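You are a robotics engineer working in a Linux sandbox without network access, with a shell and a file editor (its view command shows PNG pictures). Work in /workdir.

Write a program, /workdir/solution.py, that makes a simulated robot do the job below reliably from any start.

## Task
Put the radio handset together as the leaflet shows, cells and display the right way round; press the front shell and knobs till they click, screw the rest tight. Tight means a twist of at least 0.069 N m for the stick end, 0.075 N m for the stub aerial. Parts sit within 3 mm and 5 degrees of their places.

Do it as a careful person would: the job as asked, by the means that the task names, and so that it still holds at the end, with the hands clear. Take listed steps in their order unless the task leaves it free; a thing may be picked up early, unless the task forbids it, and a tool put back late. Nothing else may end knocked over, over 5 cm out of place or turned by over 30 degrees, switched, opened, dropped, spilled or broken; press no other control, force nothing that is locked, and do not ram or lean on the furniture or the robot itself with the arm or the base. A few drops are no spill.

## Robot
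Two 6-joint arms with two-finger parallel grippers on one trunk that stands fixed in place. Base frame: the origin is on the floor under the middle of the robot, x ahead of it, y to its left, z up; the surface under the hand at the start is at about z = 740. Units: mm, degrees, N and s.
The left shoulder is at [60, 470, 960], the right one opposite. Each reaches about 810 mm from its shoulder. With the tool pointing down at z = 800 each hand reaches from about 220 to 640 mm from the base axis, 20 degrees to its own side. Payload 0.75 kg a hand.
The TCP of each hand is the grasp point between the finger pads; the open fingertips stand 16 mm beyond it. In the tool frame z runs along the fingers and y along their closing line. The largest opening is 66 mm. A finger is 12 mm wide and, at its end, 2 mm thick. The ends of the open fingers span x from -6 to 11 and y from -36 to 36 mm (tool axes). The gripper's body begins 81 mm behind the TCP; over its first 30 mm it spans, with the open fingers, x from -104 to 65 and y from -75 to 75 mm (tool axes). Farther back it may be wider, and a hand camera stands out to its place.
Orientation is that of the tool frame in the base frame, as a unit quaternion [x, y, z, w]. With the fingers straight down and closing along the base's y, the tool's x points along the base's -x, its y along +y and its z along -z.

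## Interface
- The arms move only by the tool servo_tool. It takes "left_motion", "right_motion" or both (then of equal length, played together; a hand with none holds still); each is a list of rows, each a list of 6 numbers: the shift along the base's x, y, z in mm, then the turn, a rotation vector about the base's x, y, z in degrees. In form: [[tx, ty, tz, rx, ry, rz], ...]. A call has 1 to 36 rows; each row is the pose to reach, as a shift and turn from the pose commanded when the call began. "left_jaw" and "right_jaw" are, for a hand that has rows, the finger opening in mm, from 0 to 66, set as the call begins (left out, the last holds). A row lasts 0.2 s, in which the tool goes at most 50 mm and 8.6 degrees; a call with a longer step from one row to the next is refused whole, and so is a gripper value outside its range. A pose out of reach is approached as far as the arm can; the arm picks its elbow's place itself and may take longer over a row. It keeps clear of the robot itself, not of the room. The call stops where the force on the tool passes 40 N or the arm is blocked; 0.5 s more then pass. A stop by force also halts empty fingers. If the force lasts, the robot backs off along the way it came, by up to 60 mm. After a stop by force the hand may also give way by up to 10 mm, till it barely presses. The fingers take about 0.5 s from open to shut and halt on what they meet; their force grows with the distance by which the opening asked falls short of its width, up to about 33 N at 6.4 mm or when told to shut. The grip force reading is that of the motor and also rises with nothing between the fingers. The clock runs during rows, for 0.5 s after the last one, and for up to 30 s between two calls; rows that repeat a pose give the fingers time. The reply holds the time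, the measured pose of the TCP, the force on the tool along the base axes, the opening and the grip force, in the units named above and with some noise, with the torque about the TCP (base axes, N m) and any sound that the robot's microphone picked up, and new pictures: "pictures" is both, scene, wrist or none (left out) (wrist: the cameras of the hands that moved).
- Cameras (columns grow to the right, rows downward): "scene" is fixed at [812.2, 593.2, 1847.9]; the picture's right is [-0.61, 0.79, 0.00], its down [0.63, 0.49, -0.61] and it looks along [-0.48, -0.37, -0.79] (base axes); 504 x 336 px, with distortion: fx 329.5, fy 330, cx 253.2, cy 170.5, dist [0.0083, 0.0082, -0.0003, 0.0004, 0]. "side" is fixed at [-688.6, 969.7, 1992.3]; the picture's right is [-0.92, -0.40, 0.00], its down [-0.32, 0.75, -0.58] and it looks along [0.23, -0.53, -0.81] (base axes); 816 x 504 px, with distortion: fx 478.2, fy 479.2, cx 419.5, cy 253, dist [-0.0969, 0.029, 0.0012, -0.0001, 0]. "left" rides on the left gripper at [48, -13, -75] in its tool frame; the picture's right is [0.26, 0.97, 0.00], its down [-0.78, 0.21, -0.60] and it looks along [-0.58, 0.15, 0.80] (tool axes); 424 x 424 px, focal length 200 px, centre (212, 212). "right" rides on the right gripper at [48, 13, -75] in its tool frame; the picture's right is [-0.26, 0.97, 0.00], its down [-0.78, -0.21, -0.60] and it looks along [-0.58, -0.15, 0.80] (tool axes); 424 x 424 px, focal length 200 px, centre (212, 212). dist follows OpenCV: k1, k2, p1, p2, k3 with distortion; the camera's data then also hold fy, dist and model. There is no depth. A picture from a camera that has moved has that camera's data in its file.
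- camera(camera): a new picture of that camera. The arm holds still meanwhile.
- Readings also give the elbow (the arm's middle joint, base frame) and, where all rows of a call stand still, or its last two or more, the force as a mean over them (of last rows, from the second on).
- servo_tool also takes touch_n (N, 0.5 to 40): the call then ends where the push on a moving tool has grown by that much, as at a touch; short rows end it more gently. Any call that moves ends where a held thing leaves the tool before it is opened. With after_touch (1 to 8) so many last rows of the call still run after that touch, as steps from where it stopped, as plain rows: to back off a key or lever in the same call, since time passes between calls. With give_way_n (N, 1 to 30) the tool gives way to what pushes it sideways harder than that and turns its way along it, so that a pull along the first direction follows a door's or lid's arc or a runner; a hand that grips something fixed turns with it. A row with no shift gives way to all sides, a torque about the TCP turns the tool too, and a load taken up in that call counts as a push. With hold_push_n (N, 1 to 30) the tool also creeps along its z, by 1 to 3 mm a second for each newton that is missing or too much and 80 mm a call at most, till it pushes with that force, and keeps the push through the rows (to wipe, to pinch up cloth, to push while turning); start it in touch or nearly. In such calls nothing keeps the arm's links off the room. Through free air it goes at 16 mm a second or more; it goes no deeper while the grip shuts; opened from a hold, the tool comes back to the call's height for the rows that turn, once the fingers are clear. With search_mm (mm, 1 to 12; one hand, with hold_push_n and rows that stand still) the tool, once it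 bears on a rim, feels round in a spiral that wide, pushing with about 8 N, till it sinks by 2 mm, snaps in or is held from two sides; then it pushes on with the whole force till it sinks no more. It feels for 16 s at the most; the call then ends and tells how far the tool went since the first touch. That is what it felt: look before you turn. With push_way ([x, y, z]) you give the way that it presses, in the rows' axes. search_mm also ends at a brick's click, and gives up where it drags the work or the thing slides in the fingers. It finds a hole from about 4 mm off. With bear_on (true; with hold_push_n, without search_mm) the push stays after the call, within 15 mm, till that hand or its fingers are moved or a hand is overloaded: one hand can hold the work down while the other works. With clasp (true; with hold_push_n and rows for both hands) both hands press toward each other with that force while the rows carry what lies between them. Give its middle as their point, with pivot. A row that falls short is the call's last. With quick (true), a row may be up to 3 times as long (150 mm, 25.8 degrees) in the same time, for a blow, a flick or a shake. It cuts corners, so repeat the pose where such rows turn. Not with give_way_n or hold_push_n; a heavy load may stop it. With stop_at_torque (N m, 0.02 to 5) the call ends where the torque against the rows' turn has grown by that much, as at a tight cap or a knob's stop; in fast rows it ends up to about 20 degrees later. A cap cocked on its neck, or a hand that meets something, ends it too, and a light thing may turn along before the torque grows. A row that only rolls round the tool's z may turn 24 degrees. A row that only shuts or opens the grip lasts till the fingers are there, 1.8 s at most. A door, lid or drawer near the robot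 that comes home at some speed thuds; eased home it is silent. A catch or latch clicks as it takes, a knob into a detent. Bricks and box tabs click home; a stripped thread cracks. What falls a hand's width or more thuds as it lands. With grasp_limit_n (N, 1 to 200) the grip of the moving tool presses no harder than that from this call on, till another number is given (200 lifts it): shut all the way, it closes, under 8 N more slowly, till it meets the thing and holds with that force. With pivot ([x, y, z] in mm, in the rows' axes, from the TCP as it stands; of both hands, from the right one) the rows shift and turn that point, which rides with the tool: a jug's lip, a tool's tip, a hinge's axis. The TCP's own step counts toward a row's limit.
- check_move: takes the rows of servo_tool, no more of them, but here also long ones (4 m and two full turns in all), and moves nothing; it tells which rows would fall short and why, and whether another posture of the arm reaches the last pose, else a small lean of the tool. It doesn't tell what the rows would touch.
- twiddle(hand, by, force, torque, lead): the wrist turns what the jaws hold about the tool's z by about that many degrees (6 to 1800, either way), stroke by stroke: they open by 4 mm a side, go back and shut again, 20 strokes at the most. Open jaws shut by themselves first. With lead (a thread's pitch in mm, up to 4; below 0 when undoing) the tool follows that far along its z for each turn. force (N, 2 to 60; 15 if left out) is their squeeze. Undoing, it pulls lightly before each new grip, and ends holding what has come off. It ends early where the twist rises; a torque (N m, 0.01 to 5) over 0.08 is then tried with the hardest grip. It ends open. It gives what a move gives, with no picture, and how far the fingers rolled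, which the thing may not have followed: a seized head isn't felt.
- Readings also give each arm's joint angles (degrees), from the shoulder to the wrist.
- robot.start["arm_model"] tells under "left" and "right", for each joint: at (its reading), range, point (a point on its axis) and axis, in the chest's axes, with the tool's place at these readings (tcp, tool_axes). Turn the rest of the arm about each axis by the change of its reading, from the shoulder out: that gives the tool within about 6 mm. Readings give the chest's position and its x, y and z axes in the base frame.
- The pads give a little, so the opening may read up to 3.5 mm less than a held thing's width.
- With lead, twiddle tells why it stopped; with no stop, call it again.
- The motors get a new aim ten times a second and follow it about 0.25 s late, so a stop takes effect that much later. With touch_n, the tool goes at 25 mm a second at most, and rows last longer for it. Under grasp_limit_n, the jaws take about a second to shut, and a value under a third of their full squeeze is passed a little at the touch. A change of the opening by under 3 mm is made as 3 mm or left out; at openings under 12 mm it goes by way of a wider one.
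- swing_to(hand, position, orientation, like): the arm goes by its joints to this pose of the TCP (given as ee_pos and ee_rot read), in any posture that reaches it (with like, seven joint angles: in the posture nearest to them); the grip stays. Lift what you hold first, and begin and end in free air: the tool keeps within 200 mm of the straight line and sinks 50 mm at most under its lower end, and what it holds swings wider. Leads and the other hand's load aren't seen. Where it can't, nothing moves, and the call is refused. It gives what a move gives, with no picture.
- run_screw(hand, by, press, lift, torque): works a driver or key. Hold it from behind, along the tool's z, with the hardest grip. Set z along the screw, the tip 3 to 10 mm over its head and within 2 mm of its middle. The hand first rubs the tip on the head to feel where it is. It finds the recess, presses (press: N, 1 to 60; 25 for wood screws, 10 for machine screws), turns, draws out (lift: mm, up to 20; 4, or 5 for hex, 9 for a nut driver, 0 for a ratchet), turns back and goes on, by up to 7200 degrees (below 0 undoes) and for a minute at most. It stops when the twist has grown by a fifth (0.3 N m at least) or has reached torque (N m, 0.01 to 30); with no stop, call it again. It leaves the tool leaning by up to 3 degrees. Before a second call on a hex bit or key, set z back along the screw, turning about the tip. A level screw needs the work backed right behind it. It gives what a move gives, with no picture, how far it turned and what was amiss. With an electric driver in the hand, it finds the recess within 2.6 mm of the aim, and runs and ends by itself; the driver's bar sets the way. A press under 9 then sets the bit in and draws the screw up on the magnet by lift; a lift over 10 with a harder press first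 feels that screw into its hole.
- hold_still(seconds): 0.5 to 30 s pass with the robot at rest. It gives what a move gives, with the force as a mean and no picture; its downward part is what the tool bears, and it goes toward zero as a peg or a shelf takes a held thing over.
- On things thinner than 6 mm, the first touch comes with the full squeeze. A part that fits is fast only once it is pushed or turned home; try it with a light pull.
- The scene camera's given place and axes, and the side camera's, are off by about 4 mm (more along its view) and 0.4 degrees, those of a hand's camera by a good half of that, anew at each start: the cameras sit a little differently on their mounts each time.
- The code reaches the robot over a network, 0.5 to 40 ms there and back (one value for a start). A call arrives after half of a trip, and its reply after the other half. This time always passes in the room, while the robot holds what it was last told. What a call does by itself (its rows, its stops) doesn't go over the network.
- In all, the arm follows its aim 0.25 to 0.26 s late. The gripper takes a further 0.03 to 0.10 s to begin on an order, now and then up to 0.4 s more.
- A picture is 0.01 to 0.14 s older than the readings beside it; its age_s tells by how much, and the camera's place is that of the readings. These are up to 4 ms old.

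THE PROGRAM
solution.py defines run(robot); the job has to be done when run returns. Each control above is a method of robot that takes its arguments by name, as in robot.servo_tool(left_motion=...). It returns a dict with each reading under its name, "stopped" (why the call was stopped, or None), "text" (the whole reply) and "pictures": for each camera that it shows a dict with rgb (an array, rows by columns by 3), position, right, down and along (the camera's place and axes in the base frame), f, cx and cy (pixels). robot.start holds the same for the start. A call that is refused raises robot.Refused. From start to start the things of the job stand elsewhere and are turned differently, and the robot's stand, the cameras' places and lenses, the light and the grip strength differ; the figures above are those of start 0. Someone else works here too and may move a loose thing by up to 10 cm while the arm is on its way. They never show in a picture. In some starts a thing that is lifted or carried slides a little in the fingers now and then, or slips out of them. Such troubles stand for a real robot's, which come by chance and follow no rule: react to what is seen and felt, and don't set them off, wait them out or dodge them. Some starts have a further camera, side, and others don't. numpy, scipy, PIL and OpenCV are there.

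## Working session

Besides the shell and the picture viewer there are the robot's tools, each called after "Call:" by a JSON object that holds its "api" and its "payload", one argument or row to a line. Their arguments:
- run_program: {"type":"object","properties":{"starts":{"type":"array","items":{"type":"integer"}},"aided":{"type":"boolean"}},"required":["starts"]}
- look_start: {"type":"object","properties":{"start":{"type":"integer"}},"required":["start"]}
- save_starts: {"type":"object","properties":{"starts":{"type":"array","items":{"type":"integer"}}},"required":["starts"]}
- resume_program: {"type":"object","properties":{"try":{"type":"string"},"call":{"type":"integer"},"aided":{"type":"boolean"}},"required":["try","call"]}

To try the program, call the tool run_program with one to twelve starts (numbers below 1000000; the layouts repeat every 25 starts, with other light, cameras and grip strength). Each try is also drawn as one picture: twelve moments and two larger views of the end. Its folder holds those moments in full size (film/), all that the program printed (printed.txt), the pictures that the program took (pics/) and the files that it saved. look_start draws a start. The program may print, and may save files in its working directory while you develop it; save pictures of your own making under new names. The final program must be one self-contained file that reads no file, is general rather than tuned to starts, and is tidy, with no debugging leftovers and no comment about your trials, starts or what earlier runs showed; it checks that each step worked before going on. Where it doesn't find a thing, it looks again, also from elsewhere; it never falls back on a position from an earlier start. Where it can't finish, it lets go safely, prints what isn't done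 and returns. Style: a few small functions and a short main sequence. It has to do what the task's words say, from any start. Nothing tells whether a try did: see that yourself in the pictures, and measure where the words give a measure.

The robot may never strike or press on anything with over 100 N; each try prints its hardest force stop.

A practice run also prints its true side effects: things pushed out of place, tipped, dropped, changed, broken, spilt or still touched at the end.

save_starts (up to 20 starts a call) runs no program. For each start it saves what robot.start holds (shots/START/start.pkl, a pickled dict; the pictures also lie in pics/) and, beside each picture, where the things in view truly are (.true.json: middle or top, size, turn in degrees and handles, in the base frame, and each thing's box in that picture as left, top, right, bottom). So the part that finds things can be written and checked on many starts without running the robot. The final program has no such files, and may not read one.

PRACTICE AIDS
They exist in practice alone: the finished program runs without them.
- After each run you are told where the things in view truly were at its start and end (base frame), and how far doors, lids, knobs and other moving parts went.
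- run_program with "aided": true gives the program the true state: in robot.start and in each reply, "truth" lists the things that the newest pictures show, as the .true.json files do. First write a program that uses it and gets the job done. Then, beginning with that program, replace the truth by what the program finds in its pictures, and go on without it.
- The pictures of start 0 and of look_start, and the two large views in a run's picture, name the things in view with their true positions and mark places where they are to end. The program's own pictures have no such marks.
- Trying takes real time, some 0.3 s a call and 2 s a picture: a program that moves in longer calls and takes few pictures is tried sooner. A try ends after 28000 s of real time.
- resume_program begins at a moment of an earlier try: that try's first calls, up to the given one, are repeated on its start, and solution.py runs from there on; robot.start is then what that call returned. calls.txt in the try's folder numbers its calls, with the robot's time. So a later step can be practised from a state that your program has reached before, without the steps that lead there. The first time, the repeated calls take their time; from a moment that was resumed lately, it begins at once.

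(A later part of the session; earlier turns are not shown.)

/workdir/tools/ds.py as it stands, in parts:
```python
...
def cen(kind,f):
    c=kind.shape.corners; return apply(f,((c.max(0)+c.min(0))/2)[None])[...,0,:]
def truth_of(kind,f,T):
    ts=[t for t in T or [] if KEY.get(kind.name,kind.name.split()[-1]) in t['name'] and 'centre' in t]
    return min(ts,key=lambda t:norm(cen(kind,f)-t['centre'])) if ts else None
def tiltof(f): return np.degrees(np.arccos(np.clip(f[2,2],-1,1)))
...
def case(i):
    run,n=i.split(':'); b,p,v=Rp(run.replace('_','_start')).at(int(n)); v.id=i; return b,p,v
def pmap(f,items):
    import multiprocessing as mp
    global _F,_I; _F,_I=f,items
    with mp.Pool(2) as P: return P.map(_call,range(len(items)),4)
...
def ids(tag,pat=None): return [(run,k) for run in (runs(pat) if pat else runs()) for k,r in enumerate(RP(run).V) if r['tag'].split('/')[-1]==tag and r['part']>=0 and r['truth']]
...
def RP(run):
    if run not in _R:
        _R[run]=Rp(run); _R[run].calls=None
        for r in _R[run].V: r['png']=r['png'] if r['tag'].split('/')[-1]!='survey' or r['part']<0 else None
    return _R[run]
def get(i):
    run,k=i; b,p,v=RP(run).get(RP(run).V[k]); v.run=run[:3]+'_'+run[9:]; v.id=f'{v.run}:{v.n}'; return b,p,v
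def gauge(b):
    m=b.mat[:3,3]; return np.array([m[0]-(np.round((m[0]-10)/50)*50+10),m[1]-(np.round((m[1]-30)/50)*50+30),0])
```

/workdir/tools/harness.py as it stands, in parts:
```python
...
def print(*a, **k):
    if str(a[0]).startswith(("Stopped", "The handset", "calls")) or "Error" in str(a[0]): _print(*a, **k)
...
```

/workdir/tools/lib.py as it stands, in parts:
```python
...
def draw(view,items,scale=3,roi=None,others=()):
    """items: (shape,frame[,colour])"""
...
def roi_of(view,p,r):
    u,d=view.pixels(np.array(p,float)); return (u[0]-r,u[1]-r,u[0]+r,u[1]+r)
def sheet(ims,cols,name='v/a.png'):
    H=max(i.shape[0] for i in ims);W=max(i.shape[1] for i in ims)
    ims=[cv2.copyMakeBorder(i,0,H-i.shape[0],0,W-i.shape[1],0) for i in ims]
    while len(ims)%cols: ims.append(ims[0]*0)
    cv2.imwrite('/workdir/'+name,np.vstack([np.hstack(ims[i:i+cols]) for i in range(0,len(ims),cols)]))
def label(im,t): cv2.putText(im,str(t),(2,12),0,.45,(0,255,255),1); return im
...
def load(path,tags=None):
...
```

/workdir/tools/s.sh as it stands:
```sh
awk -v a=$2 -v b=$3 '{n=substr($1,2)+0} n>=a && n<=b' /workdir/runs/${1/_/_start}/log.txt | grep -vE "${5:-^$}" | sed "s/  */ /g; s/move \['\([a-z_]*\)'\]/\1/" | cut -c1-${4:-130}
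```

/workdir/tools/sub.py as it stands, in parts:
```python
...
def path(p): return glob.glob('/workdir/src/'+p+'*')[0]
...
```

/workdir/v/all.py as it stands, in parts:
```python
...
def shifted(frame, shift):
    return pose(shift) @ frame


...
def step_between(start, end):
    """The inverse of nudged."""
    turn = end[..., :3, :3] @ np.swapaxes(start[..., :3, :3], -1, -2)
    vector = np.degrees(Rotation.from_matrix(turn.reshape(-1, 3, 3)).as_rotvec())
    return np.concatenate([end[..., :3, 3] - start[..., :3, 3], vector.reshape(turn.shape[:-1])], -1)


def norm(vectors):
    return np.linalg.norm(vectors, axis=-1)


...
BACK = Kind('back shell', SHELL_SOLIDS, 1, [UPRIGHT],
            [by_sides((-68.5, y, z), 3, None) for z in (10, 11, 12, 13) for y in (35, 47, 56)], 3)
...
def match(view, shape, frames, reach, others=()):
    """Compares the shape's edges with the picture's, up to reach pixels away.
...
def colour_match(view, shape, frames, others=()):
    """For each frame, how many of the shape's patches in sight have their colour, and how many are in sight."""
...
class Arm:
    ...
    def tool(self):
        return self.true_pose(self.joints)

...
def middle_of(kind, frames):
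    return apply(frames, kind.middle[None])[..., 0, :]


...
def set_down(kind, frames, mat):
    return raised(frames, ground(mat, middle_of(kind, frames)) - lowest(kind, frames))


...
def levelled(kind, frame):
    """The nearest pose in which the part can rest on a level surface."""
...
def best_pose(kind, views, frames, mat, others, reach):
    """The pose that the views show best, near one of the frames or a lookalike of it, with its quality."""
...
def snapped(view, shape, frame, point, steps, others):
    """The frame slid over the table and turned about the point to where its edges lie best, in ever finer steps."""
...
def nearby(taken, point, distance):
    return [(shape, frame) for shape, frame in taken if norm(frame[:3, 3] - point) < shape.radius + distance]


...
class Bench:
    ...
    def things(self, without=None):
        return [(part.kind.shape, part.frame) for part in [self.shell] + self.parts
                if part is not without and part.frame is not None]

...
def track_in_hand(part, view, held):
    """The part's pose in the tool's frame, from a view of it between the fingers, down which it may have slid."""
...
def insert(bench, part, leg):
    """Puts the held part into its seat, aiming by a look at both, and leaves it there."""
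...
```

```bash
cd /workdir/tools && cat > pn.py <<'E'
from ds import *
def tr(b,p,v,frame):
    kind,middle=p.kind,middle_of(p.kind,frame)
    others=nearby(b.things(p),middle,kind.shape.radius+40)
    frames=np.array([snapped(v,kind.shape,f,middle,(1,.35),others) for f in (frame,set_down(kind,levelled(kind,frame),b.mat))])
    f,g=best_pose(kind,[v],frames,b.mat,others,5)
    e=match(v,kind.shape,f[None],2,others)[2][0]; c=colour_match(v,kind.shape,f[None],others)[0]
    return f,g,e[0]/(e[1]+20),c[0]/(c[1]+3)
def one(i):
    b,p,v=get(i); k=p.kind
    if k is BACK: return []
    t=truth_of(k,p.frame,v.truth)
    if not t: return []
    c=t['centre']+gauge(b); v.shade=.8; out=[]; rng=np.random.default_rng(v.n)
    for d in (0,1):
        a=rng.random()*6.28; fr=shifted(p.frame,d*(max(k.size)*.7+rng.random()*30)*np.array([np.cos(a),np.sin(a),0]))
        try: f,g,e,cc=tr(b,p,v,fr)
        except Exception as x: continue
        t2=truth_of(k,f,v.truth)
        out.append((v.id,k.name,d,norm(cen(k,f)-t2['centre']-gauge(b)),g,e,cc))
    return out
R=sum(pmap(one,ids('approach',sys.argv[1:])),[])
pos=[r for r in R if r[3]<9 and r[2]==0]; neg=[r for r in R if r[3]>=9]
print(len(pos),len(neg))
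for r in sorted(pos,key=lambda r:r[4])[:22]: print('P',r[0],r[1],'%.1f q %.2f e %.2f c %.2f'%r[3:])
for r in sorted(neg,key=lambda r:-r[4])[:22]: print('N',r[0],r[1],r[2],'%.1f q %.2f e %.2f c %.2f'%r[3:])
E
time python pn.py 034
```

```text
325 372
P 034_309:424 white toggle 6.0 q 0.39 e 0.55 c 0.28
P 034_309:753 white toggle 6.5 q 0.40 e 0.58 c 0.27
P 034_309:406 white toggle 5.8 q 0.41 e 0.60 c 0.28
P 034_319:309 white toggle 5.5 q 0.43 e 0.55 c 0.34
P 034_307:277 white toggle 5.6 q 0.43 e 0.56 c 0.33
P 034_319:290 white toggle 5.2 q 0.44 e 0.54 c 0.35
P 034_309:52 blue gimbal 7.4 q 0.44 e 0.41 c 0.47
P 034_307:257 white toggle 6.0 q 0.44 e 0.56 c 0.35
P 034_308:621 knob 0.8 q 0.48 e 0.27 c 0.86
P 034_305:411 blue gimbal 0.6 q 0.50 e 0.54 c 0.47
P 034_308:367 white toggle 2.0 q 0.51 e 0.34 c 0.77
P 034_301:315 white toggle 0.4 q 0.52 e 0.50 c 0.54
P 034_319:166 display 1.7 q 0.54 e 0.36 c 0.81
P 034_310:50 blue gimbal 3.2 q 0.55 e 0.42 c 0.73
P 034_302:612 knob 2.0 q 0.56 e 0.47 c 0.66
P 034_302:682 stick end 0.6 q 0.57 e 0.57 c 0.56
P 034_302:664 stick end 0.8 q 0.60 e 0.51 c 0.70
P 034_302:129 display 0.9 q 0.60 e 0.66 c 0.55
P 034_306:545 knob 0.5 q 0.61 e 0.42 c 0.87
P 034_319:70 radio module 3.5 q 0.61 e 0.70 c 0.55
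P 034_306:177 display 0.9 q 0.61 e 0.44 c 0.85
P 034_309:50 blue gimbal 7.6 q 0.61 e 0.74 c 0.59
N 034_311:771 stick end 0 246.8 q 0.78 e 0.67 c 0.92
N 034_311:841 stick end 0 245.6 q 0.77 e 0.65 c 0.91
N 034_306:951 stick end 0 145.7 q 0.74 e 0.60 c 0.91
N 034_306:928 stick end 0 140.8 q 0.73 e 0.61 c 0.88
N 034_306:895 stick end 0 233.7 q 0.72 e 0.58 c 0.91
N 034_306:977 stick end 0 147.2 q 0.72 e 0.55 c 0.94
N 034_306:979 stick end 0 149.0 q 0.72 e 0.55 c 0.93
N 034_306:932 stick end 0 143.3 q 0.71 e 0.57 c 0.90
N 034_306:1022 stick end 0 148.4 q 0.67 e 0.49 c 0.92
N 034_311:739 stick end 0 264.3 q 0.66 e 0.48 c 0.91
N 034_311:845 stick end 0 255.5 q 0.66 e 0.48 c 0.91
N 034_306:863 stick end 0 118.5 q 0.66 e 0.49 c 0.88
N 034_311:843 stick end 0 255.8 q 0.66 e 0.47 c 0.91
N 034_311:843 stick end 1 255.8 q 0.65 e 0.47 c 0.91
N 034_306:807 stick end 0 129.4 q 0.64 e 0.43 c 0.94
N 034_306:861 stick end 0 116.5 q 0.64 e 0.43 c 0.94
N 034_306:930 stick end 0 141.1 q 0.62 e 0.60 c 0.91
N 034_306:805 stick end 0 129.6 q 0.60 e 0.38 c 0.95
N 034_306:1020 stick end 0 145.2 q 0.60 e 0.39 c 0.91
N 034_306:826 stick end 0 182.0 q 0.59 e 0.38 c 0.92
N 034_306:824 stick end 0 181.8 q 0.59 e 0.40 c 0.87
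N 034_311:708 stick end 0 185.4 q 0.54 e 0.33 c 0.90
real	1m0.435s
user	1m46.566s
sys	0m10.650s
```

```bash
cd /workdir/tools && sed -i 's/neg=\[r for r in R if r\[3\]>=9\]/neg=[r for r in R if r[3]>=9 and not (r[1]=="stick end" and r[3]>100)]/; s/key=lambda r:r\[4\])\[:22\]/key=lambda r:r[4])[:3]/' pn.py && python pn.py 034 030 | cut -c1-80; cat > /tmp/a.py <<'E'
import sys; sys.path.insert(0,'/workdir/tools')
from ds import *
ims=[]
for i in ['034_311:771','034_311:708','034_306:951','034_306:895','034_306:826','034_306:807']:
    b,p,v=case(i)
    ims.append(label(draw(v,[(p.kind.shape,p.frame,(0,0,255))],1.1),i)); print(i,p.frame[:3,3],b.mat[:3,3],b.shell.frame[:3,3])
sheet(ims,3)
E
python /tmp/a.py
```

```text
484 501
P 030_207:158 display 0.7 q 0.19 e 0.41 c 0.09
P 034_309:424 white toggle 6.0 q 0.39 e 0.55 c 0.28
P 034_309:753 white toggle 6.5 q 0.40 e 0.58 c 0.27
N 030_207:524 display 0 355.8 q 0.57 e 0.46 c 0.71
N 030_207:308 display 0 356.8 q 0.54 e 0.41 c 0.71
N 030_207:522 display 0 356.4 q 0.53 e 0.36 c 0.77
N 030_207:240 display 0 358.0 q 0.50 e 0.38 c 0.67
N 034_310:104 radio module 1 16.0 q 0.47 e 0.43 c 0.50
N 030_204:433 potentiometer 1 31.5 q 0.46 e 0.60 c 0.48
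N 030_207:383 display 0 358.1 q 0.45 e 0.31 c 0.67
N 034_301:560 front shell 1 138.1 q 0.45 e 0.35 c 0.56
N 034_308:405 potentiometer 1 50.0 q 0.43 e 0.33 c 0.57
N 030_207:240 display 1 392.9 q 0.43 e 0.36 c 0.51
N 030_207:679 display 0 355.6 q 0.42 e 0.41 c 0.44
N 030_207:600 display 0 356.9 q 0.42 e 0.27 c 0.64
N 030_207:679 display 1 374.3 q 0.42 e 0.27 c 0.64
N 034_308:805 stick end 1 15.8 q 0.39 e 0.33 c 0.54
N 030_207:675 display 0 362.0 q 0.39 e 0.23 c 0.65
N 030_207:522 display 1 385.4 q 0.37 e 0.16 c 0.89
N 030_201:567 front shell 1 148.0 q 0.37 e 0.27 c 0.61
N 030_203:668 front shell 1 121.6 q 0.37 e 0.18 c 0.77
N 030_207:242 display 0 356.3 q 0.35 e 0.27 c 0.46
N 034_309:819 white toggle 1 267.8 q 0.35 e 0.20 c 0.62
N 034_309:552 white toggle 0 452.5 q 0.34 e 0.18 c 0.64
N 034_320:746 stick end 1 9.9 q 0.33 e 0.26 c 0.44
034_311:771 [461.63 179.82 761.07] [508.06 -70.36 754.  ] [465.55 432.05 739.99]
034_311:708 [561.74 558.62 746.81] [508.06 -70.36 754.  ] [465.81 432.3  740.28]
034_306:951 [444.67 187.88 761.15] [ 513.13 -121.39  754.  ] [470.3  340.17 739.41]
034_306:895 [497.82 100.72 761.  ] [ 513.13 -121.39  754.  ] [470.65 339.74 739.63]
034_306:826 [496.35 157.86 754.1 ] [ 513.13 -121.39  754.  ] [470.06 339.29 739.58]
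034_306:807 [566.59 507.14 746.72] [ 513.13 -121.39  754.  ] [470.06 339.29 739.58]
```

View /workdir/v/a.png

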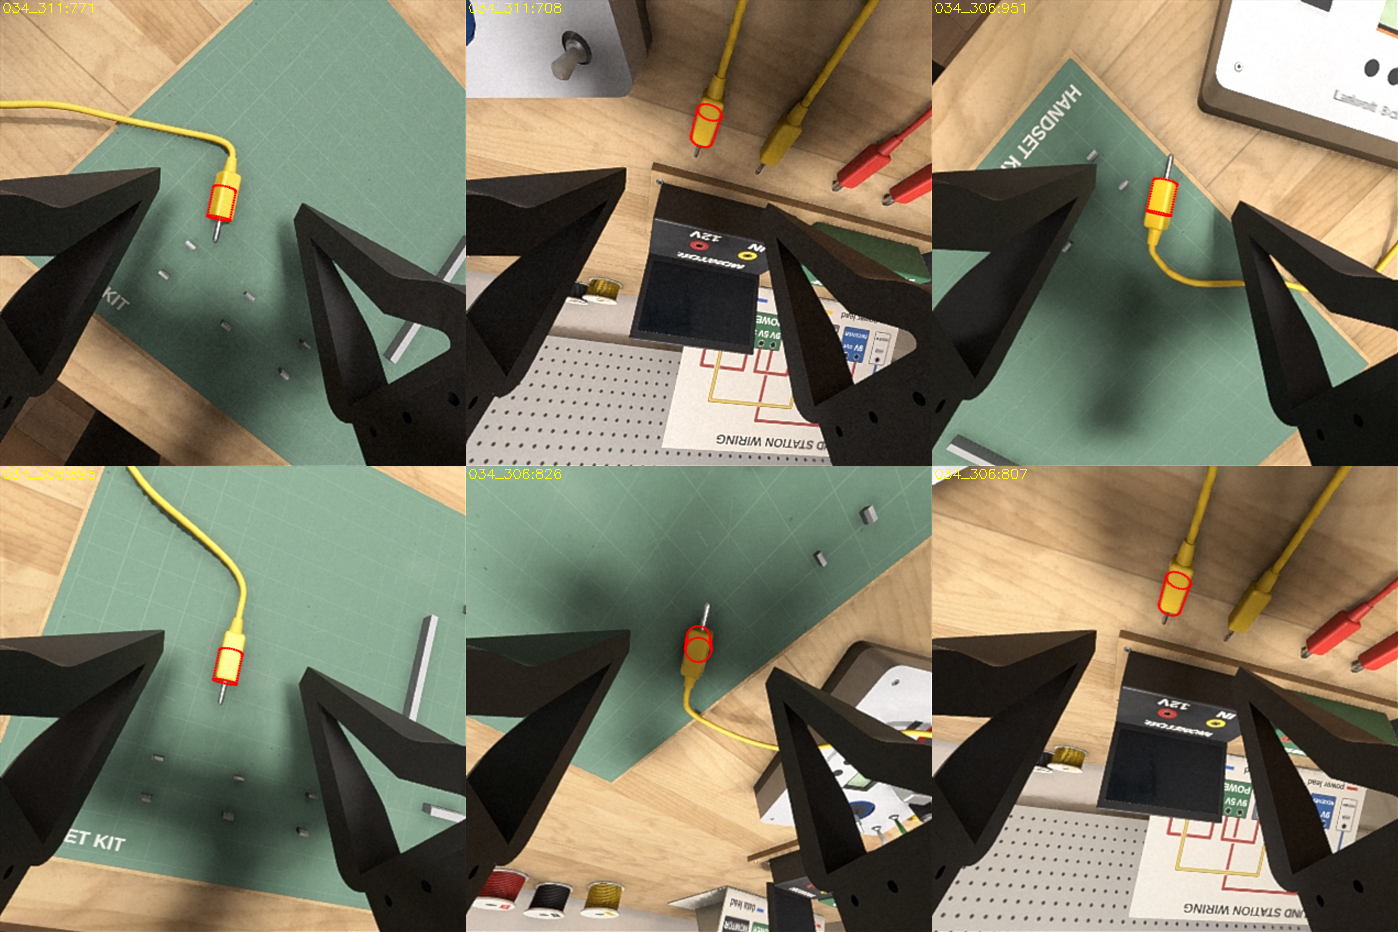

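```bash
cd /workdir && cat tools/sk.py; for r in 302 306 311; do echo "--- $r"; n=$(grep -n "== part 1[67]" runs/034_start$r/log.txt | head -8 | sed 's/^[0-9]*:\[\([0-9]*\)\].*/\1/' | tr '\n' ' '); echo $n; done; tools/s.sh 034_311 600 660 170 "straddle|lift" | sed -n '/== part 16/,$p' | head -40
```

```text
import re,glob,sys,numpy as np
np.set_printoptions(precision=2,suppress=True,linewidth=150)
A=[]
for f in sorted(sum((glob.glob(f'/workdir/runs/{p}*/log.txt') for p in sys.argv[1:]),[])):
    mv=[];part=''
    for l in open(f):
        m=re.match(r'\[(\d+)\] == part (\d+)',l)
        if m: part=int(m.group(2))
        if "move ['sinks_in']" in l: mv.append(np.array(re.search(r"\] \[(.*?)\] F",l).group(1).split(),float))
        if '  sinks ' in l:
            ok='True' in l; k=-2 if ok and part not in (16,17,18) else -1
            if len(mv)>=-k+1: A.append((part,ok,len(mv)+k,*mv[k-1][:3],*mv[k][:3]))
            mv=[]
A=np.array(A); g=A[A[:,1]==1]; b=A[A[:,1]==0]
for n,x in (('ok',g),('miss',b)): print(n,len(x),'settles',x[:,2].mean(),'settled rms',np.sqrt((x[:,3:6]**2).mean(0)),'after mean',x[:,6:].mean(0),'std',x[:,6:].std(0))
print({int(p):f"{int(A[A[:,0]==p,1].sum())}/{(A[:,0]==p).sum()}" for p in np.unique(A[:,0])})
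--- 302
660 677 694 720 772 787 820 822
--- 306
632 647 664 683 737 753 788 800
--- 311
639 655 671 691 704 719 721 735
[639] == part 16 stick end real 1254s cpu 73s
[641] track [372.2 243.7 760.8] tilt 90 moved [-1.2 -1.2 -0.3 0.2 0.1 -0.8] q 0.76 truth err [-2.1 -0.2 -0.2] tilt 90 yaw -38.0
[641] plan left cost 20.0 final False w 14.0 open 24.0 tilt 0/0 from [362.8 230.9 761. ] tilt 90 to [470.4 205.2 760.8] tilt 90
[643] track [361.4 228.4 760.8] tilt 90 moved [-1.5 -2.5 -0.3 0.3 0.3 1.5] q 0.84 truth err [-2.5 -1.5 -0.2] tilt 90 yaw -38.0
[652] put_down [ 1.4 0.2 0.3 0. -0.1 0.1] F [-3.0, 1.7, 2.9] w 12.9
[654] let_go [ 2.9 -2.2 1.9 -0.4 -0.5 -0. ] F [3.5, -2.0, -1.8] w 23.8
[655] let_go [ 0.2 0.1 0.2 -0.2 -0.3 -0.1] F [1.0, -0.1, -2.6] w 23.8
[655] == part 16 stick end real 1281s cpu 75s
[657] track [473.3 206.3 760.8] tilt 90 moved [ 1.5 0.9 0. 0.1 0.1 -1.5] q 0.85 truth err [-1. -0.5 -0.2] tilt 90 yaw -60.0
[657] plan left cost 14.9 final False w 14.0 open 24.0 tilt 40/31 from [471.8 205.5 760.8] tilt 90 to [455.6 308.2 742.2] tilt 19
[659] track [472.2 206.2 760.7] tilt 90 moved [ 0.4 0.8 -0. -0.1 0. -0.6] q 0.66 truth err [-2.2 -0.5 -0.3] tilt 90 yaw -60.0
```

```bash
cd /workdir && echo 311; tools/s.sh 034_311 671 704 150 "straddle|free_hands"; echo 306; tools/s.sh 034_306 753 800 150 "straddle|free_hands" | tail -32; echo 302;  tools/s.sh 034_302 785 822 150 "straddle|free_hands"
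```

```text
311
[671] let_go [ 1.4 0.4 2.7 -0.5 -0.2 0.4] F [-0.2, 0.0, -2.7] w 23.8
[671] == part 16 stick end real 1309s cpu 76s
[673] track [454.3 307.6 740.1] tilt 0 moved [-3.3 -2.7 0. 0.1 -0. -0.1] q 0.79 truth err [-1.7 -0.5 -0.1] tilt 0 yaw -138.0
[673] plan left cost 0.3 final True w 14.0 open 24.0 tilt 0/0 from [457.6 310.2 740.1] tilt 0 to [413.4 424.1 786.7] tilt 0
[675] track [454.9 307.8 740.1] tilt 0 moved [-2.7 -2.4 0. -0. -0.1 0.2] q 0.82 truth err [-1.1 -0.2 -0.1] tilt 0 yaw -138.0
[680] lift [-0.1 -0.1 0.4 0. 0.1 -0. ] F [0.1, 0.7, -2.5] w 12.6
[681] lift [-0.5 0.1 -0. 0.1 0.2 -0.1] F [-0.3, 0.4, -2.9] w 12.6
[683] in hand moved [-0.8 0.6 2.4 0.1 4.5 -0. ]
[683] handset moved [ 0.1 -0.3 0. 0. -0.1 0.2]
[684] sinks_in [ 0. 0.5 -0.2 0.1 -0.2 0.2] F [-2.6, 0.2, 0.3] w 12.6
[685] sinks_in [ 0.2 1. 1.7 0.2 -0.1 0.2] F [-2.5, 0.8, 8.5] w 12.6
[686] sinks_in [ 0.4 -0.1 2.7 -0. -0.1 0. ] F [-2.8, 0.7, 10.9] w 12.6
[686] sinks True [ 0.6 1. 1.7 0.2 -0.2 0.2]
[688] let_go [-0.1 0.5 0.3 0. -0.2 0.2] F [0.2, -0.6, -2.3] w 23.5
[689] let_go [-0.4 0.7 0. -0.1 0.1 -0. ] F [-0.2, 0.5, -3.0] w 23.5
[691] handset moved [ 0.4 -0.1 0.1 -0.1 -0.1 -0.2]
[691] shows seated 0 truth err [ -9.3 -13.3 14.9] tilt 95 yaw 149.0
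[691] MISHAP move_on/insert/check_seat it is not in its seat
[691] == part 16 stick end real 1339s cpu 78s
[693] handset moved [-0.5 0.1 -0.4 0.1 0.1 -0.1]
[693] SEEK
[704] handset moved [ 0.4 -0.2 0.2 -0.1 -0. 0. ]
[704] shows seated 0 truth err [ -9.3 -13.3 14.9] tilt 95 yaw 149.0
[704] handset moved [-0.8 -1.2 -0.2 0.3 -0. -0.1]
[704] shows seated 0 truth err [ -9.3 -13.3 14.9] tilt 95 yaw 149.0
[704] handset moved [0.4 1.6 0.3 0. 0. 0.1]
[704] shows seated -1 truth err [ -9.3 -13.3 14.9] tilt 95 yaw 149.0
[704] handset moved [ 0.5 1.3 -0.1 -0.2 0.1 0. ]
[704] shows seated 0 truth err [ -9.3 -13.3 14.9] tilt 95 yaw 149.0
[704] handset moved [ 0.1 -1.2 0.2 0. -0.1 -0.2]
[704] shows seated 0 truth err [ -9.3 -13.3 14.9] tilt 95 yaw 149.0
[704] votes [-1.]
[704] found [544.1 558.4 746.8] tilt 90 False truth err [129.9 121.5 -36.2] tilt 95 yaw 149.0
[704] == part 16 stick end real 1355s cpu 79s
306
[774] sinks_in [ 0.5 -0.3 1.2 -0.1 0.1 0.2] F [-0.4, -0.3, 8.5] w 12.5
[775] sinks_in [ 0.8 0. 1.1 -0.1 0. 0.1] F [0.2, -1.7, 11.7] w 12.5
[776] sinks_in [ 0.9 -0.1 1.1 0.1 -0.1 0.2] F [-0.2, 0.5, 12.6] w 12.5
[777] sinks_in [ 1.6 -0.3 0.9 -0.2 -0.4 0.1] F [1.0, -0.8, 13.6] w 12.5
[778] sinks_in [ 1.4 -0.3 1. -0.1 -0.4 -0.1] F [5.2, -0.7, 12.5] w 12.5
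[779] sinks_in [ 1.2 -0.2 1. 0. -0.4 -0.2] F [3.6, -0.7, 11.2] w 12.5
[780] sinks_in [ 0.7 -0.2 0.9 0. -0.3 -0.2] F [5.4, -1.6, 11.7] w 12.5
[781] sinks_in [ 2.8 -0.5 7.6 -0.2 -1. -0.2] F [-0.6, -1.3, 15.1] w 12.5
[782] STOP stopped in row 2 (left hand): it sank and bears again, or is held from two sides; the commanded pose is now the measured one
[782] FEEL [ 4.9 8.2 -17.4 0.2 0.6 0.2] [-1.7, -0.4, 5.7] : it sank and bears again, or is held from two sides; the commanded pose is now the measured
[782] sinks True [ 7.7 7.6 -9.8 0. -0.4 0. ]
[784] let_go [-1.5 0. -2.6 0. 0.3 -0. ] F [-1.1, -0.7, -2.1] w 23.7
[785] let_go [-1.5 0. -2.7 -0. 0.5 0. ] F [-0.2, -0.1, -2.4] w 23.7
[788] handset moved [-7.9 -8. 0.3 -0. -0. -0.7]
[788] shows seated 0 truth err [-10.6 -14.3 12.9] tilt 1 yaw 135.0
[788] MISHAP move_on/insert/check_seat it is not in its seat
[788] == part 17 stick end real 1645s cpu 82s
[790] handset moved [ 0.3 -0.4 0.1 0.1 0. 0.1]
[790] SEEK
[800] handset moved [-0.2 0.1 -0. 0.1 -0.2 -0. ]
[800] shows seated 0 truth err [-10.6 -14.3 12.9] tilt 1 yaw 135.0
[800] handset moved [ 0.4 0.7 0.1 -0.3 0.1 -0. ]
[800] shows seated 0 truth err [-10.6 -14.3 12.9] tilt 1 yaw 135.0
[800] handset moved [-0.2 -1.7 -0.2 0.5 0.1 0.1]
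[800] shows seated 0 truth err [-10.6 -14.3 12.9] tilt 1 yaw 135.0
[800] handset moved [ 0.2 0.8 0.2 -0.1 0.2 -0.1]
[800] shows seated 0 truth err [-10.6 -14.3 12.9] tilt 1 yaw 135.0
[800] handset moved [-0.3 -0.8 -0. 0.2 -0.2 0.1]
[800] shows seated -1 truth err [-10.6 -14.3 12.9] tilt 1 yaw 135.0
[800] votes [-1.]
[800] found [541.1 507.2 746.2] tilt 90 False truth err [ 28.8 118. -37.8] tilt 1 yaw 135.0
[800] == part 17 stick end real 1662s cpu 83s
302
[786] let_go [-1.2 -0.3 -0.2 -0. 0.3 0.2] F [1.2, -3.9, -2.2] w 24.0
[787] let_go [-1.1 0.2 -0.4 -0.2 0.1 0.1] F [2.8, -5.2, -2.4] w 24.0
[787] == part 17 stick end real 1582s cpu 84s
[790] track [406.8 74.9 754.1] tilt 0 moved [-3.2 -1.5 0. 0.1 -0. 0.5] q 0.84 truth err [ 1.8 -1.1 -0.1] tilt 0 yaw -137.0
[790] plan left cost 0.3 final True w 14.0 open 24.0 tilt 0/1 from [410. 76.3 754.1] tilt 0 to [364.6 583.5 785.7] tilt 1
[793] track [405.8 74.1 754.7] tilt 6 moved [-4.2 -2.2 0.6 -3. 5. 0.2] q 0.84 truth err [ 1.5 -1.4 0.4] tilt 0 yaw -137.0
[799] lift [ 0.8 -1.1 0.6 -0.2 -0.2 -0.1] F [0.6, -1.2, -2.5] w 12.7
[800] lift [ 0.5 -0.5 1.2 -0.2 -0.3 0.2] F [4.0, -5.1, -1.9] w 12.7
[803] in hand moved [-0. 0.5 0.8 -0.4 5.1 -0. ]
[803] handset moved [ 0.2 -0.6 0.2 -0.3 0.2 -0.1]
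[804] sinks_in [ 1.6 -0.9 0.3 0. 0.1 0.1] F [-3.3, -0.9, -0.2] w 12.7
[805] sinks_in [ 1.9 0.6 0.9 0.1 -0.4 0. ] F [3.6, 0.3, -2.0] w 12.7
[806] sinks_in [ 0.8 -0.3 0.3 -0.1 -0.1 -0.1] F [-1.1, -0.6, 1.2] w 12.7
[807] sinks_in [ 0.4 -0.4 0.2 -0.1 -0. -0.1] F [-0.3, -0.6, 1.0] w 12.7
[808] sinks_in [ 1.1 0.4 3.7 0.1 -0.2 0.2] F [-2.0, -0.7, 10.1] w 12.7
[809] FEEL [ 0.3 1.2 -3.7 -0.1 -0. -0.2] [2.7, 0.9, 8.1] 
[809] sinks False [ 1.3 1.6 0. 0.1 -0.3 -0.1]
[810] insert [-6.5 -3.7 -6.6 -0.6 0.9 0.1] F [-0.4, 0.0, -3.3] w 12.7
[812] in hand moved [0.3 0. 0.3 0.1 5.6 0. ]
[812] handset moved [-3.6 -0.2 -0. -0.1 0.1 0.9]
[813] sinks_in [-0.9 -0.5 0.1 -0.2 0.2 0.2] F [-0.4, 0.6, 1.0] w 12.7
[814] sinks_in [-0.8 -0.9 -0.9 -0.2 0.2 0.2] F [-0.8, 0.0, 2.3] w 12.7
[815] sinks_in [ 0.5 0.1 -0.1 -0.1 -0.2 -0. ] F [0.2, -1.2, -2.9] w 12.7
[816] sinks_in [ 0.8 0.5 3.1 0.1 -0.5 -0. ] F [-1.1, -0.7, 8.5] w 12.7
[817] FEEL [-0. -0.1 -2.7 -0. 0.5 -0.3] [1.2, -1.3, 6.8] 
[817] sinks False [ 0.8 0.5 0.4 0.1 -0. -0.4]
[818] insert [-6.2 -0.6 -6. -0.7 1.9 -0. ] F [0.7, -0.4, -8.6] w 12.7
[820] in hand moved [ 0.4 0.1 0.8 -0.1 2.2 0. ]
[820] MISHAP move_on/insert/track_handset the handset is not where it was
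[820] == part 17 stick end real 1718s cpu 86s
[822] STOP stopped in row 19 (left hand): the held thing left the tool; the commanded pose is now the measured one
[822] == part 17 stick end real 1743s cpu 87s
```

```bash
cd /workdir/tools && cat > /tmp/a.py <<'E'
import sys; sys.path.insert(0,'/workdir/tools')
from ds import *
ims=[]
for i in ids('insert',('034','030')):
    r=RP(i[0]).V[i[1]]
    if r['part'] not in (16,17): continue
    b,p,v=get(i); k=p.kind
    h=track_in_hand(p,v,v.held); t=truth_of(k,v.tool@v.held,v.truth)
    T=v.tool[:3,:3]
    print(v.id,'moved',step_between(v.held,h).round(1),'err prior',((cen(k,v.tool@v.held)-t['centre']-gauge(b))@T).round(1),'fit',((cen(k,v.tool@h)-t['centre']-gauge(b))@T).round(1),'tilt',t['tilt'],'%.1f %.1f'%(tiltof(v.tool@v.held),tiltof(v.tool@h)))
    if len(ims)<20: ims.append(label(draw(v,[(k.shape,v.tool@v.held,(0,0,255)),(k.shape,v.tool@h,(255,0,0))],4,roi_of(v,cen(k,v.tool@v.held),38)),v.id))
sheet(ims,5)
E
python /tmp/a.py
```

```text
030_213:696 moved [ 0.8  0.1  0.8 -0.4  4.4 -0. ] err prior [-1.2  0.4  0.6] fit [-1.1  0.5  1.5] tilt 2 0.7 4.8
030_213:785 moved [ 0.4  0.   0.7 -0.2  2.4 -0. ] err prior [ 1.   0.1 -0.6] fit [1.  0.1 0. ] tilt 4 0.7 1.7
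034_301:736 moved [ 0.   0.2  1.1 -0.4 -0.2 -0. ] err prior [ 0.9 -0.8  0.6] fit [ 1.  -0.6  1.7] tilt 0 0.5 0.4
034_301:748 moved [-0.4  0.1  0.7 -0.2  4.1 -0. ] err prior [-0.4 -0.1  2.3] fit [-1.4  0.   3.1] tilt 0 1.1 5.2
034_301:860 moved [0.1 0.2 0.2 0.  4.1 0. ] err prior [-0.4  0.2  0.6] fit [-0.9  0.4  0.8] tilt 0 0.3 3.9
034_302:709 moved [-1.1  0.1  0.3 -0.2  2.2 -0. ] err prior [0.5 0.2 1.7] fit [-1.   0.3  2. ] tilt 1 0.8 2.2
034_302:803 moved [-0.   0.5  0.8 -0.4  5.1 -0. ] err prior [-0.1 -0.5 -0.9] fit [-1. -0.  0.] tilt 5 0.9 5.3
034_302:812 moved [ 0.5 -0.2  0.3  0.2  2.6 -0. ] err prior [-1.7 -0.3  0.8] fit [-1.5 -0.5  1.1] tilt 1 0.6 2.7
034_302:820 moved [ 0.1  0.1  1.   0.1 -2.2 -0. ] err prior [-0.9 -0.9 -0. ] fit [-0.5 -0.7  1. ] tilt 5 1.8 3.5
034_304:614 moved [-0.3  0.7  1.8  0.1  4.2  0. ] err prior [ 0.1 -0.1 -0.9] fit [-0.8  0.7  1. ] tilt 1 0.7 4.6
034_304:700 moved [-0.1  0.5  1.2 -0.3 -0.2 -0. ] err prior [-0.3  0.5 -1.2] fit [-0.4  0.9 -0. ] tilt 1 0.6 0.8
034_305:626 moved [ 0.3  0.   0.9 -0.2  4.3 -0. ] err prior [-0.7 -0.5  0.1] fit [-1.1 -0.5  1. ] tilt 0 0.2 4.2
034_305:722 moved [-0.1  0.   1.5 -0.3 -0.3 -0. ] err prior [ 0.2  0.3 -0.8] fit [0.2 0.3 0.7] tilt 0 0.3 0.2
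034_306:676 moved [0.1 0.2 0.7 0.1 4.5 0. ] err prior [0.  0.4 0.5] fit [-0.6  0.6  1.2] tilt 0 0.3 4.7
034_306:765 moved [ 1.2 -0.2 -0.8 -0.2  2.   0. ] err prior [ 0.2 -0.1 -1.7] fit [ 1.1 -0.4 -2.5] tilt 1 0.4 1.6
034_306:773 moved [ 0.1 -0.1  0.2 -0.3  1.9  0. ] err prior [ 1.9 -0.1 -3. ] fit [ 1.7 -0.2 -2.8] tilt 1 1.5 3.2
034_306:836 moved [ 3.6  0.3  5.   0.3 -0.1  0. ] err prior [  8.1 -17.9 -31.6] fit [ 11.8 -17.6 -26.6] tilt 2 0.1 0.2
034_307:738 moved [ 0.6 -0.   0.6 -0.4  0.  -0. ] err prior [-0.6 -0.1  0.3] fit [-0.  -0.2  0.9] tilt 0 0.2 0.6
034_307:744 moved [-0.2  0.1 -0.1 -0.3 -0.4  0. ] err prior [-0.2 -0.4  1.1] fit [-0.3 -0.3  1.1] tilt 1 1.0 0.6
034_307:834 moved [ 0.2  0.1  0.1 -0.4  4.2 -0. ] err prior [0.1 0.5 0. ] fit [-0.3  0.6  0.1] tilt 1 0.1 4.3
034_308:737 moved [ 0.2 -0.   0.8 -0.   4.4 -0. ] err prior [ 0.4  1.4 -0.9] fit [-0.1  1.4 -0.1] tilt 1 0.5 4.9
034_308:830 moved [ 0.9 -0.   0.2 -0.5  2.3 -0. ] err prior [-0.1  1.7 -2.2] fit [ 0.4  1.6 -2. ] tilt 5 0.7 2.6
034_308:841 moved [-0.4 -0.1  0.6 -0.2  1.9  0. ] err prior [ 0.6  1.2 -1. ] fit [-0.1  1.  -0.5] tilt 1 2.3 4.2
034_308:883 moved [-0.1  0.   0.7 -0.2  2.4 -0. ] err prior [-0.2  0.8 -1.5] fit [-0.6  0.8 -0.8] tilt 4 0.9 1.9
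034_311:683 moved [-0.8  0.6  2.4  0.1  4.5 -0. ] err prior [ 0.1 -0.3 -0.4] fit [-1.4  0.3  2. ] tilt 0 0.1 4.6
034_320:678 moved [-0.4  0.4  0.7 -0.2  0.1  0. ] err prior [ 1.1 -0.   0.3] fit [0.6 0.3 0.9] tilt 1 0.5 0.5
034_320:769 moved [-0.4  0.1  2.1  0.2  4.8  0. ] err prior [-0.1  0.1 -0.2] fit [-1.2  0.3  1.9] tilt 0 0.5 4.3
```

View /workdir/v/a.png

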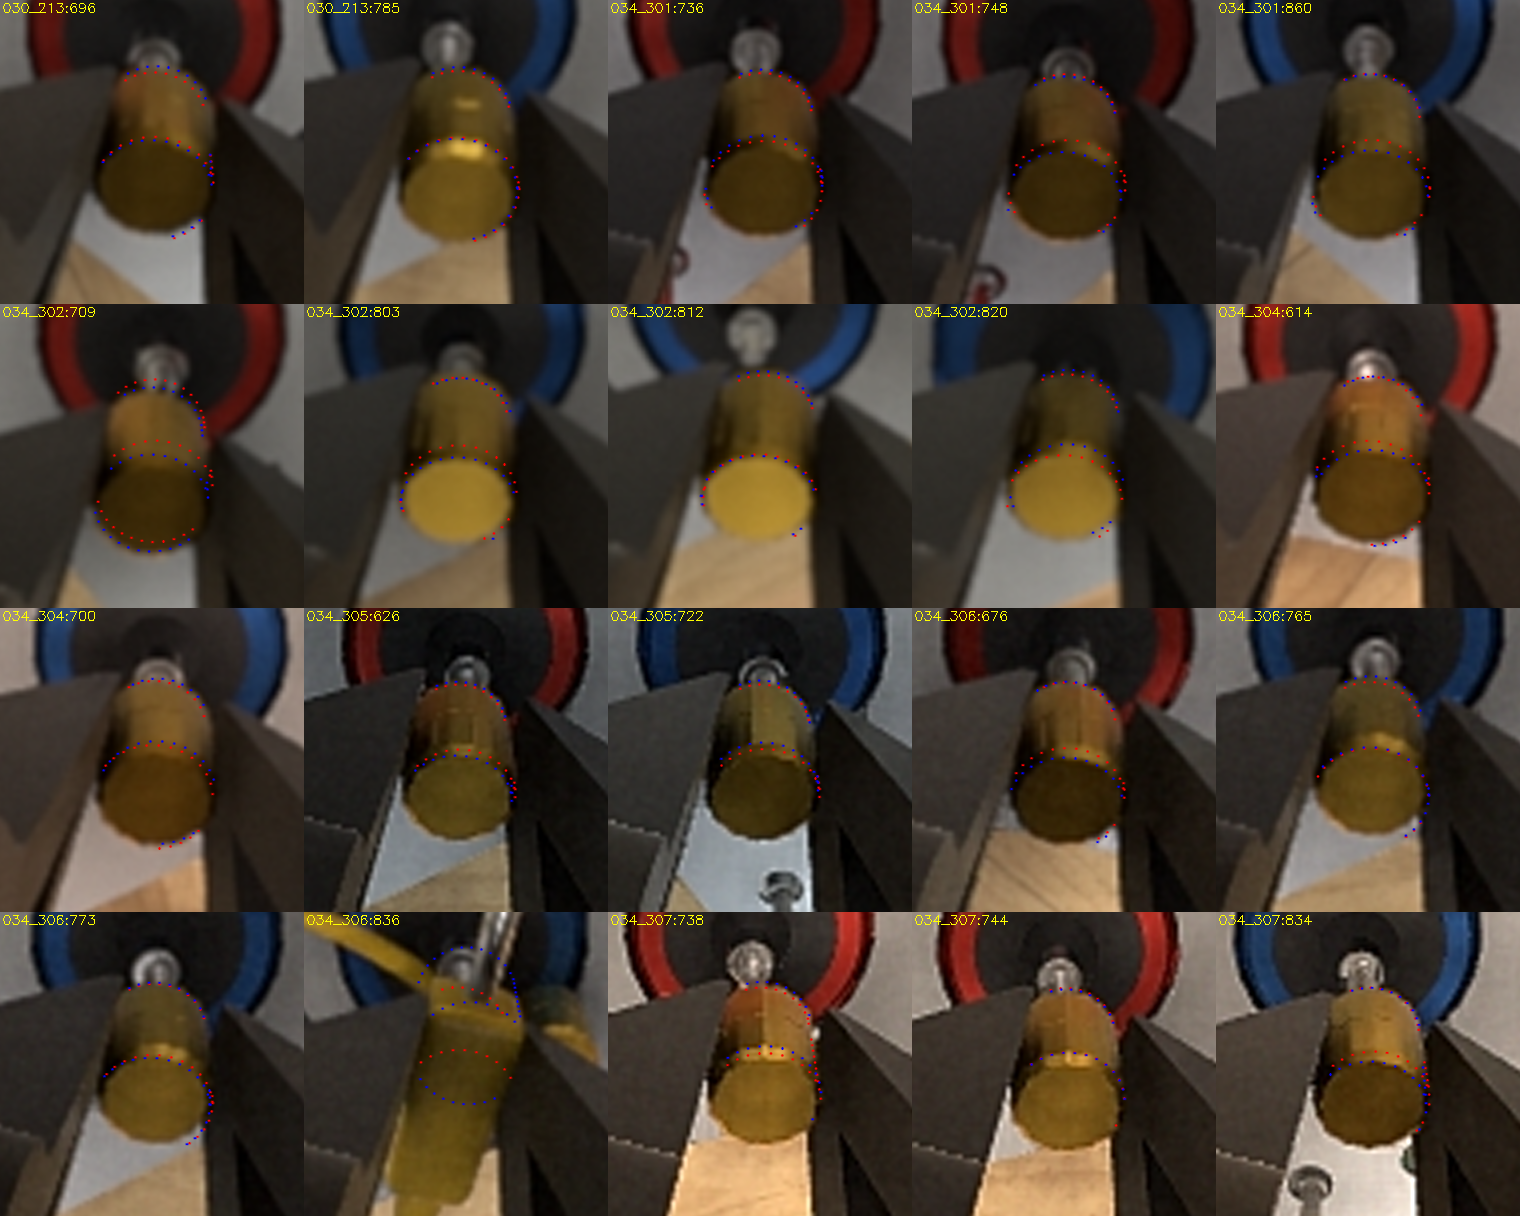

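```bash
cd /workdir && cat > /tmp/a.py <<'E'
import pickle,glob,re
for f in sorted(glob.glob('/workdir/runs/034*/rec.pkl')):
    V,C=pickle.load(open(f,'rb'))
    for j,(n,name,st,k,x) in enumerate(C):
        if 'search_mm' in k:
            p=[v['part'] for v in V if v['n']<=n][-1]
            if p>=13:
                t=x['text']; extra=[l for l in t.split('\n') if not re.match(r'(left|right)_|chest|time_s',l)]
                print(f[-11:-8],n,p,'dt %.1f'%(x['time_s']-C[j-1][4]['time_s']),[q for q in x if q not in C[j-1][4]],' | '.join(extra)[:260])
E
python /tmp/a.py; grep -h -E "== part 1[4-8]|FEEL|  sinks" runs/034_start30[1578]/log.txt | awk '/== part/{p=$4; next} p>=14{print p, $0}' | sed 's/  */ /g' | cut -c1-90 | head -70
```

```text
301 675 15 dt 6.2 ['left_mean force', 'right_mean force', 'the left tool went since the first touch', 'heard', 'stopped in row 2 (left hand)'] left joints allow a turn about the tool's z of: [160.0, -180.0] | the left tool went since the first touch: [2.0, 0.0, -0.5] | heard: snap | stopped in row 2 (left hand): it sank and bears again, or is held from two sides; the commanded pose is now the measure
301 745 16 dt 16.7 ['left_mean force', 'right_mean force', 'the left tool went since the first touch'] left joints allow a turn about the tool's z of: [180.0, -160.0] | the left tool went since the first touch: [0.9, -1.6, -2.8]
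301 951 18 dt 10.7 ['left_mean force', 'right_mean force', 'the left tool went since the first touch'] left joints allow a turn about the tool's z of: [160.0, -180.0] | the left tool went since the first touch: [-4.1, -7.5, -2.9]
302 809 17 dt 16.7 ['left_mean force', 'right_mean force', 'the left tool went since the first touch'] left joints allow a turn about the tool's z of: [300.0, -50.0] | the left tool went since the first touch: [0.3, 1.4, -3.5]
302 817 17 dt 17.1 ['left_mean force', 'right_mean force', 'the left tool went since the first touch'] left joints allow a turn about the tool's z of: [300.0, -50.0] | the left tool went since the first touch: [0.2, 0.0, -0.1]
306 770 17 dt 9.7 ['left_mean force', 'right_mean force', 'the left tool went since the first touch'] left joints allow a turn about the tool's z of: [170.0, -170.0] | the left tool went since the first touch: [-5.5, -5.9, 0.0]
306 782 17 dt 10.0 ['left_mean force', 'right_mean force', 'the left tool went since the first touch', 'stopped in row 2 (left hand)'] left joints allow a turn about the tool's z of: [170.0, -170.0] | the left tool went since the first touch: [5.0, 8.1, -17.4] | stopped in row 2 (left hand): it sank and bears again, or is held from two sides; the commanded pose is now the measured one
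307 656 15 dt 16.7 ['left_mean force', 'right_mean force', 'the left tool went since the first touch'] left joints allow a turn about the tool's z of: [90.0, -250.0] | the left tool went since the first touch: [-1.3, 1.0, -4.3]
307 741 16 dt 16.7 ['left_mean force', 'right_mean force', 'the left tool went since the first touch'] left joints allow a turn about the tool's z of: [140.0, -200.0] | the left tool went since the first touch: [-3.0, 0.2, -2.9]
307 930 18 dt 16.7 ['left_mean force', 'right_mean force', 'the left tool went since the first touch'] left joints allow a turn about the tool's z of: [100.0, -240.0] | the left tool went since the first touch: [-0.2, 2.1, -2.9]
308 838 17 dt 10.3 ['left_mean force', 'right_mean force', 'the left tool went since the first touch'] left joints allow a turn about the tool's z of: [160.0, -180.0] | the left tool went since the first touch: [-5.2, -6.5, -0.8]
311 559 14 dt 16.7 ['left_mean force', 'right_mean force', 'the left tool went since the first touch'] left joints allow a turn about the tool's z of: [260.0, -80.0] | the left tool went since the first touch: [-0.9, -0.5, -4.3]
311 567 14 dt 16.7 ['left_mean force', 'right_mean force', 'the left tool went since the first touch'] left joints allow a turn about the tool's z of: [260.0, -80.0] | the left tool went since the first touch: [-1.0, -1.0, -4.3]
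14 [624] sinks True [ 0. -0.1 1.2 -0.1 0.2 0.2]
15 [675] FEEL [ 2. -0.1 -4.2 0.2 0.2 0.4] [-3.0, 0.2, 0.0] : it sank and bears again, or i
15 [675] sinks True [ 3.1 0. -0.5 0.2 -0.1 0.4]
16 [745] FEEL [ 1. -2. -2.8 0. 0.2 -0.2] [1.0, 4.3, 7.3] 
16 [745] sinks False [ 2. -1.6 -0.6 0. 0. -0.1]
16 [756] sinks True [-0.6 -0. 0.9 0. 0. 0.3]
17 [864] sinks True [0.1 0.1 0.6 0. 0.1 0.1]
18 [951] FEEL [-4.3 -7.7 -2.7 -0.5 0.3 -0.2] [6.7, -1.2, 5.6] 
18 [951] sinks False [-3.8 -7.7 1.6 -0.3 -0. -0.3]
18 [959] sinks True [-0.4 0.9 0.5 0. 0. 0.2]
18 [94] sinks True [-0.6 0. 0.2 0.1 0.1 0.1]
18 [116] sinks True [-2.8 -0.1 0.6 0.2 0.6 0.2]
18 [137] sinks True [ 0.2 0.2 0.4 -0.1 0.3 -0.1]
18 [161] sinks True [-0.8 -0.2 -0.5 -0. -0.1 0.2]
18 [195] FEEL [ 1.5 0.8 -8.6 -0.1 -0.4 -0.1] [2.1, -0.4, 6.1] : it sank and bears again, o
18 [195] sinks True [ 3.3 0.3 0. 0. -0.7 0.3]
18 [222] sinks True [-0.3 -0.6 1. -0.1 -0.2 -0.1]
18 [257] sinks True [-0.1 0.9 0.2 -0. -0. 0.1]
18 [291] sinks True [ 0.1 0.3 -0.5 -0.2 -0.1 0.2]
18 [329] sinks True [ 0.2 -0.5 -0.1 0.1 0. -0. ]
18 [366] sinks True [-0.6 -0.8 -0.1 0. -0. -0.1]
18 [404] sinks True [-1.6 1.2 1.5 -0.1 0.4 -0.3]
18 [447] sinks True [ 0.1 0.5 1.3 0.1 -0.1 -0. ]
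18 [475] sinks True [ 0.7 0.2 -0.6 0. 0. -0.2]
14 [545] sinks True [ 0.2 -1.2 0.8 0.1 0. -0.1]
15 [594] sinks True [ 1. 0. 0.6 0. -0.1 -0.5]
16 [631] sinks True [-0.4 0.1 0.9 0.1 -0. -0. ]
17 [729] sinks True [ 0. 0.4 0.9 0. -0.1 0.2]
18 [814] sinks True [-0.2 0. 2.2 0.2 -0.2 -0.1]
18 [92] sinks True [-0.5 0.8 0.7 0.1 0.1 -0.3]
18 [111] sinks True [ 0.6 -0.5 1.5 0. -0.2 -0.1]
18 [132] sinks True [-0.1 -0.7 1.2 0. 0.1 -0.1]
18 [165] sinks True [-0.3 0. 0.3 0.1 0.1 -0.5]
18 [199] sinks True [ 0.4 0.2 0.2 0.2 -0.3 -0.1]
18 [218] sinks True [-0.3 0.4 0.1 0.1 0. -0.1]
18 [250] sinks True [-0.1 0.1 1. 0. -0.3 0.1]
18 [376] sinks True [ 0.3 0.8 0.8 -0.2 -0.1 0.5]
18 [398] sinks True [-1.7 0.6 1.1 0.2 -0. 0.3]
18 [431] sinks True [ 0.6 0.6 1. -0.1 -0.2 0.1]
18 [467] sinks True [ 0.2 0.2 1.1 -0.1 -0.1 0.2]
18 [504] sinks True [ 0.5 0.7 1.3 0.2 -0.5 0.1]
18 [536] sinks True [-0.3 0.7 -0.5 -0.1 -0.2 0.1]
14 [603] sinks True [-1.2 -0.2 0.9 0.1 0. 0.2]
15 [656] FEEL [-1.6 0.9 -3.8 0.1 0.5 -0. ] [0.8, -1.2, 5.4] 
15 [656] sinks False [ 0.2 1.3 1.7 -0.1 0. 0.2]
15 [667] sinks True [ 0.8 1.3 1.6 -0.2 -0.3 0.2]
16 [741] FEEL [-3.3 0.1 -2.8 -0.1 0.3 0.6] [3.4, -3.0, 4.7] 
16 [741] sinks False [-2.3 0.5 0.3 -0.1 -0.1 0.7]
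16 [747] sinks True [ 0. 0.5 0.6 -0. 0. -0.1]
17 [837] sinks True [ 0.7 0.2 1.1 -0. -0. 0.3]
18 [930] FEEL [-0.2 2.3 -2.6 0.1 0.7 -0.1] [-5.5, 1.3, 5.7] 
18 [930] sinks False [0.4 2.4 0.4 0.2 0.3 0.1]
18 [935] sinks True [-1.3 0.4 0.4 -0. 0.3 -0.3]
18 [168] sinks True [ 2. -0.6 1.2 -0.5 -0.6 -0.1]
18 [190] sinks True [-2.1 1.8 0.6 -0.1 -0.1 0.1]
18 [208] sinks True [-0.3 -0.1 1.5 0. -0.2 -0.2]
18 [231] sinks True [ 1.5 -0.1 1.6 -0.1 -0.2 -0. ]
18 [271] sinks True [-0.4 0.1 -0.3 -0. -0.4 0.4]
18 [307] sinks True [ 0.4 0.5 -0.5 -0. -0.3 -0. ]
18 [345] sinks True [ 0.7 -0.9 -0.7 -0.1 -0. -0. ]
18 [382] sinks True [-0.6 0.9 0.2 -0.1 -0.1 0.3]
18 [420] sinks True [ 1.2 0. 1.3 -0. -0.2 -0. ]
18 [454] sinks True [-0.1 0.1 0.8 -0.1 -0. 0.2]
18 [499] FEEL [-3.3 4.8 -4.7 1.7 0.4 0.9] [0.4, 0.6, -0.7] : it sank and bears again, or i
18 [500] sinks True [-0.7 2.6 3. 0.8 0. 2.4]
18 [525] sinks True [-1.2 -0. 1.1 0. 0.3 0. ]
18 [568] sinks True [-1.4 -0.1 -0.4 0.2 -0.2 -0.3]
14 [635] sinks True [-0.1 -0.2 -1.2 -0. 0.3 0. ]
15 [687] sinks True [ 1.1 -0.8 0.2 -0.1 -0.5 0.1]
16 [745] sinks True [ 0.3 -0.6 0.3 0.1 -0.2 -0. ]
```

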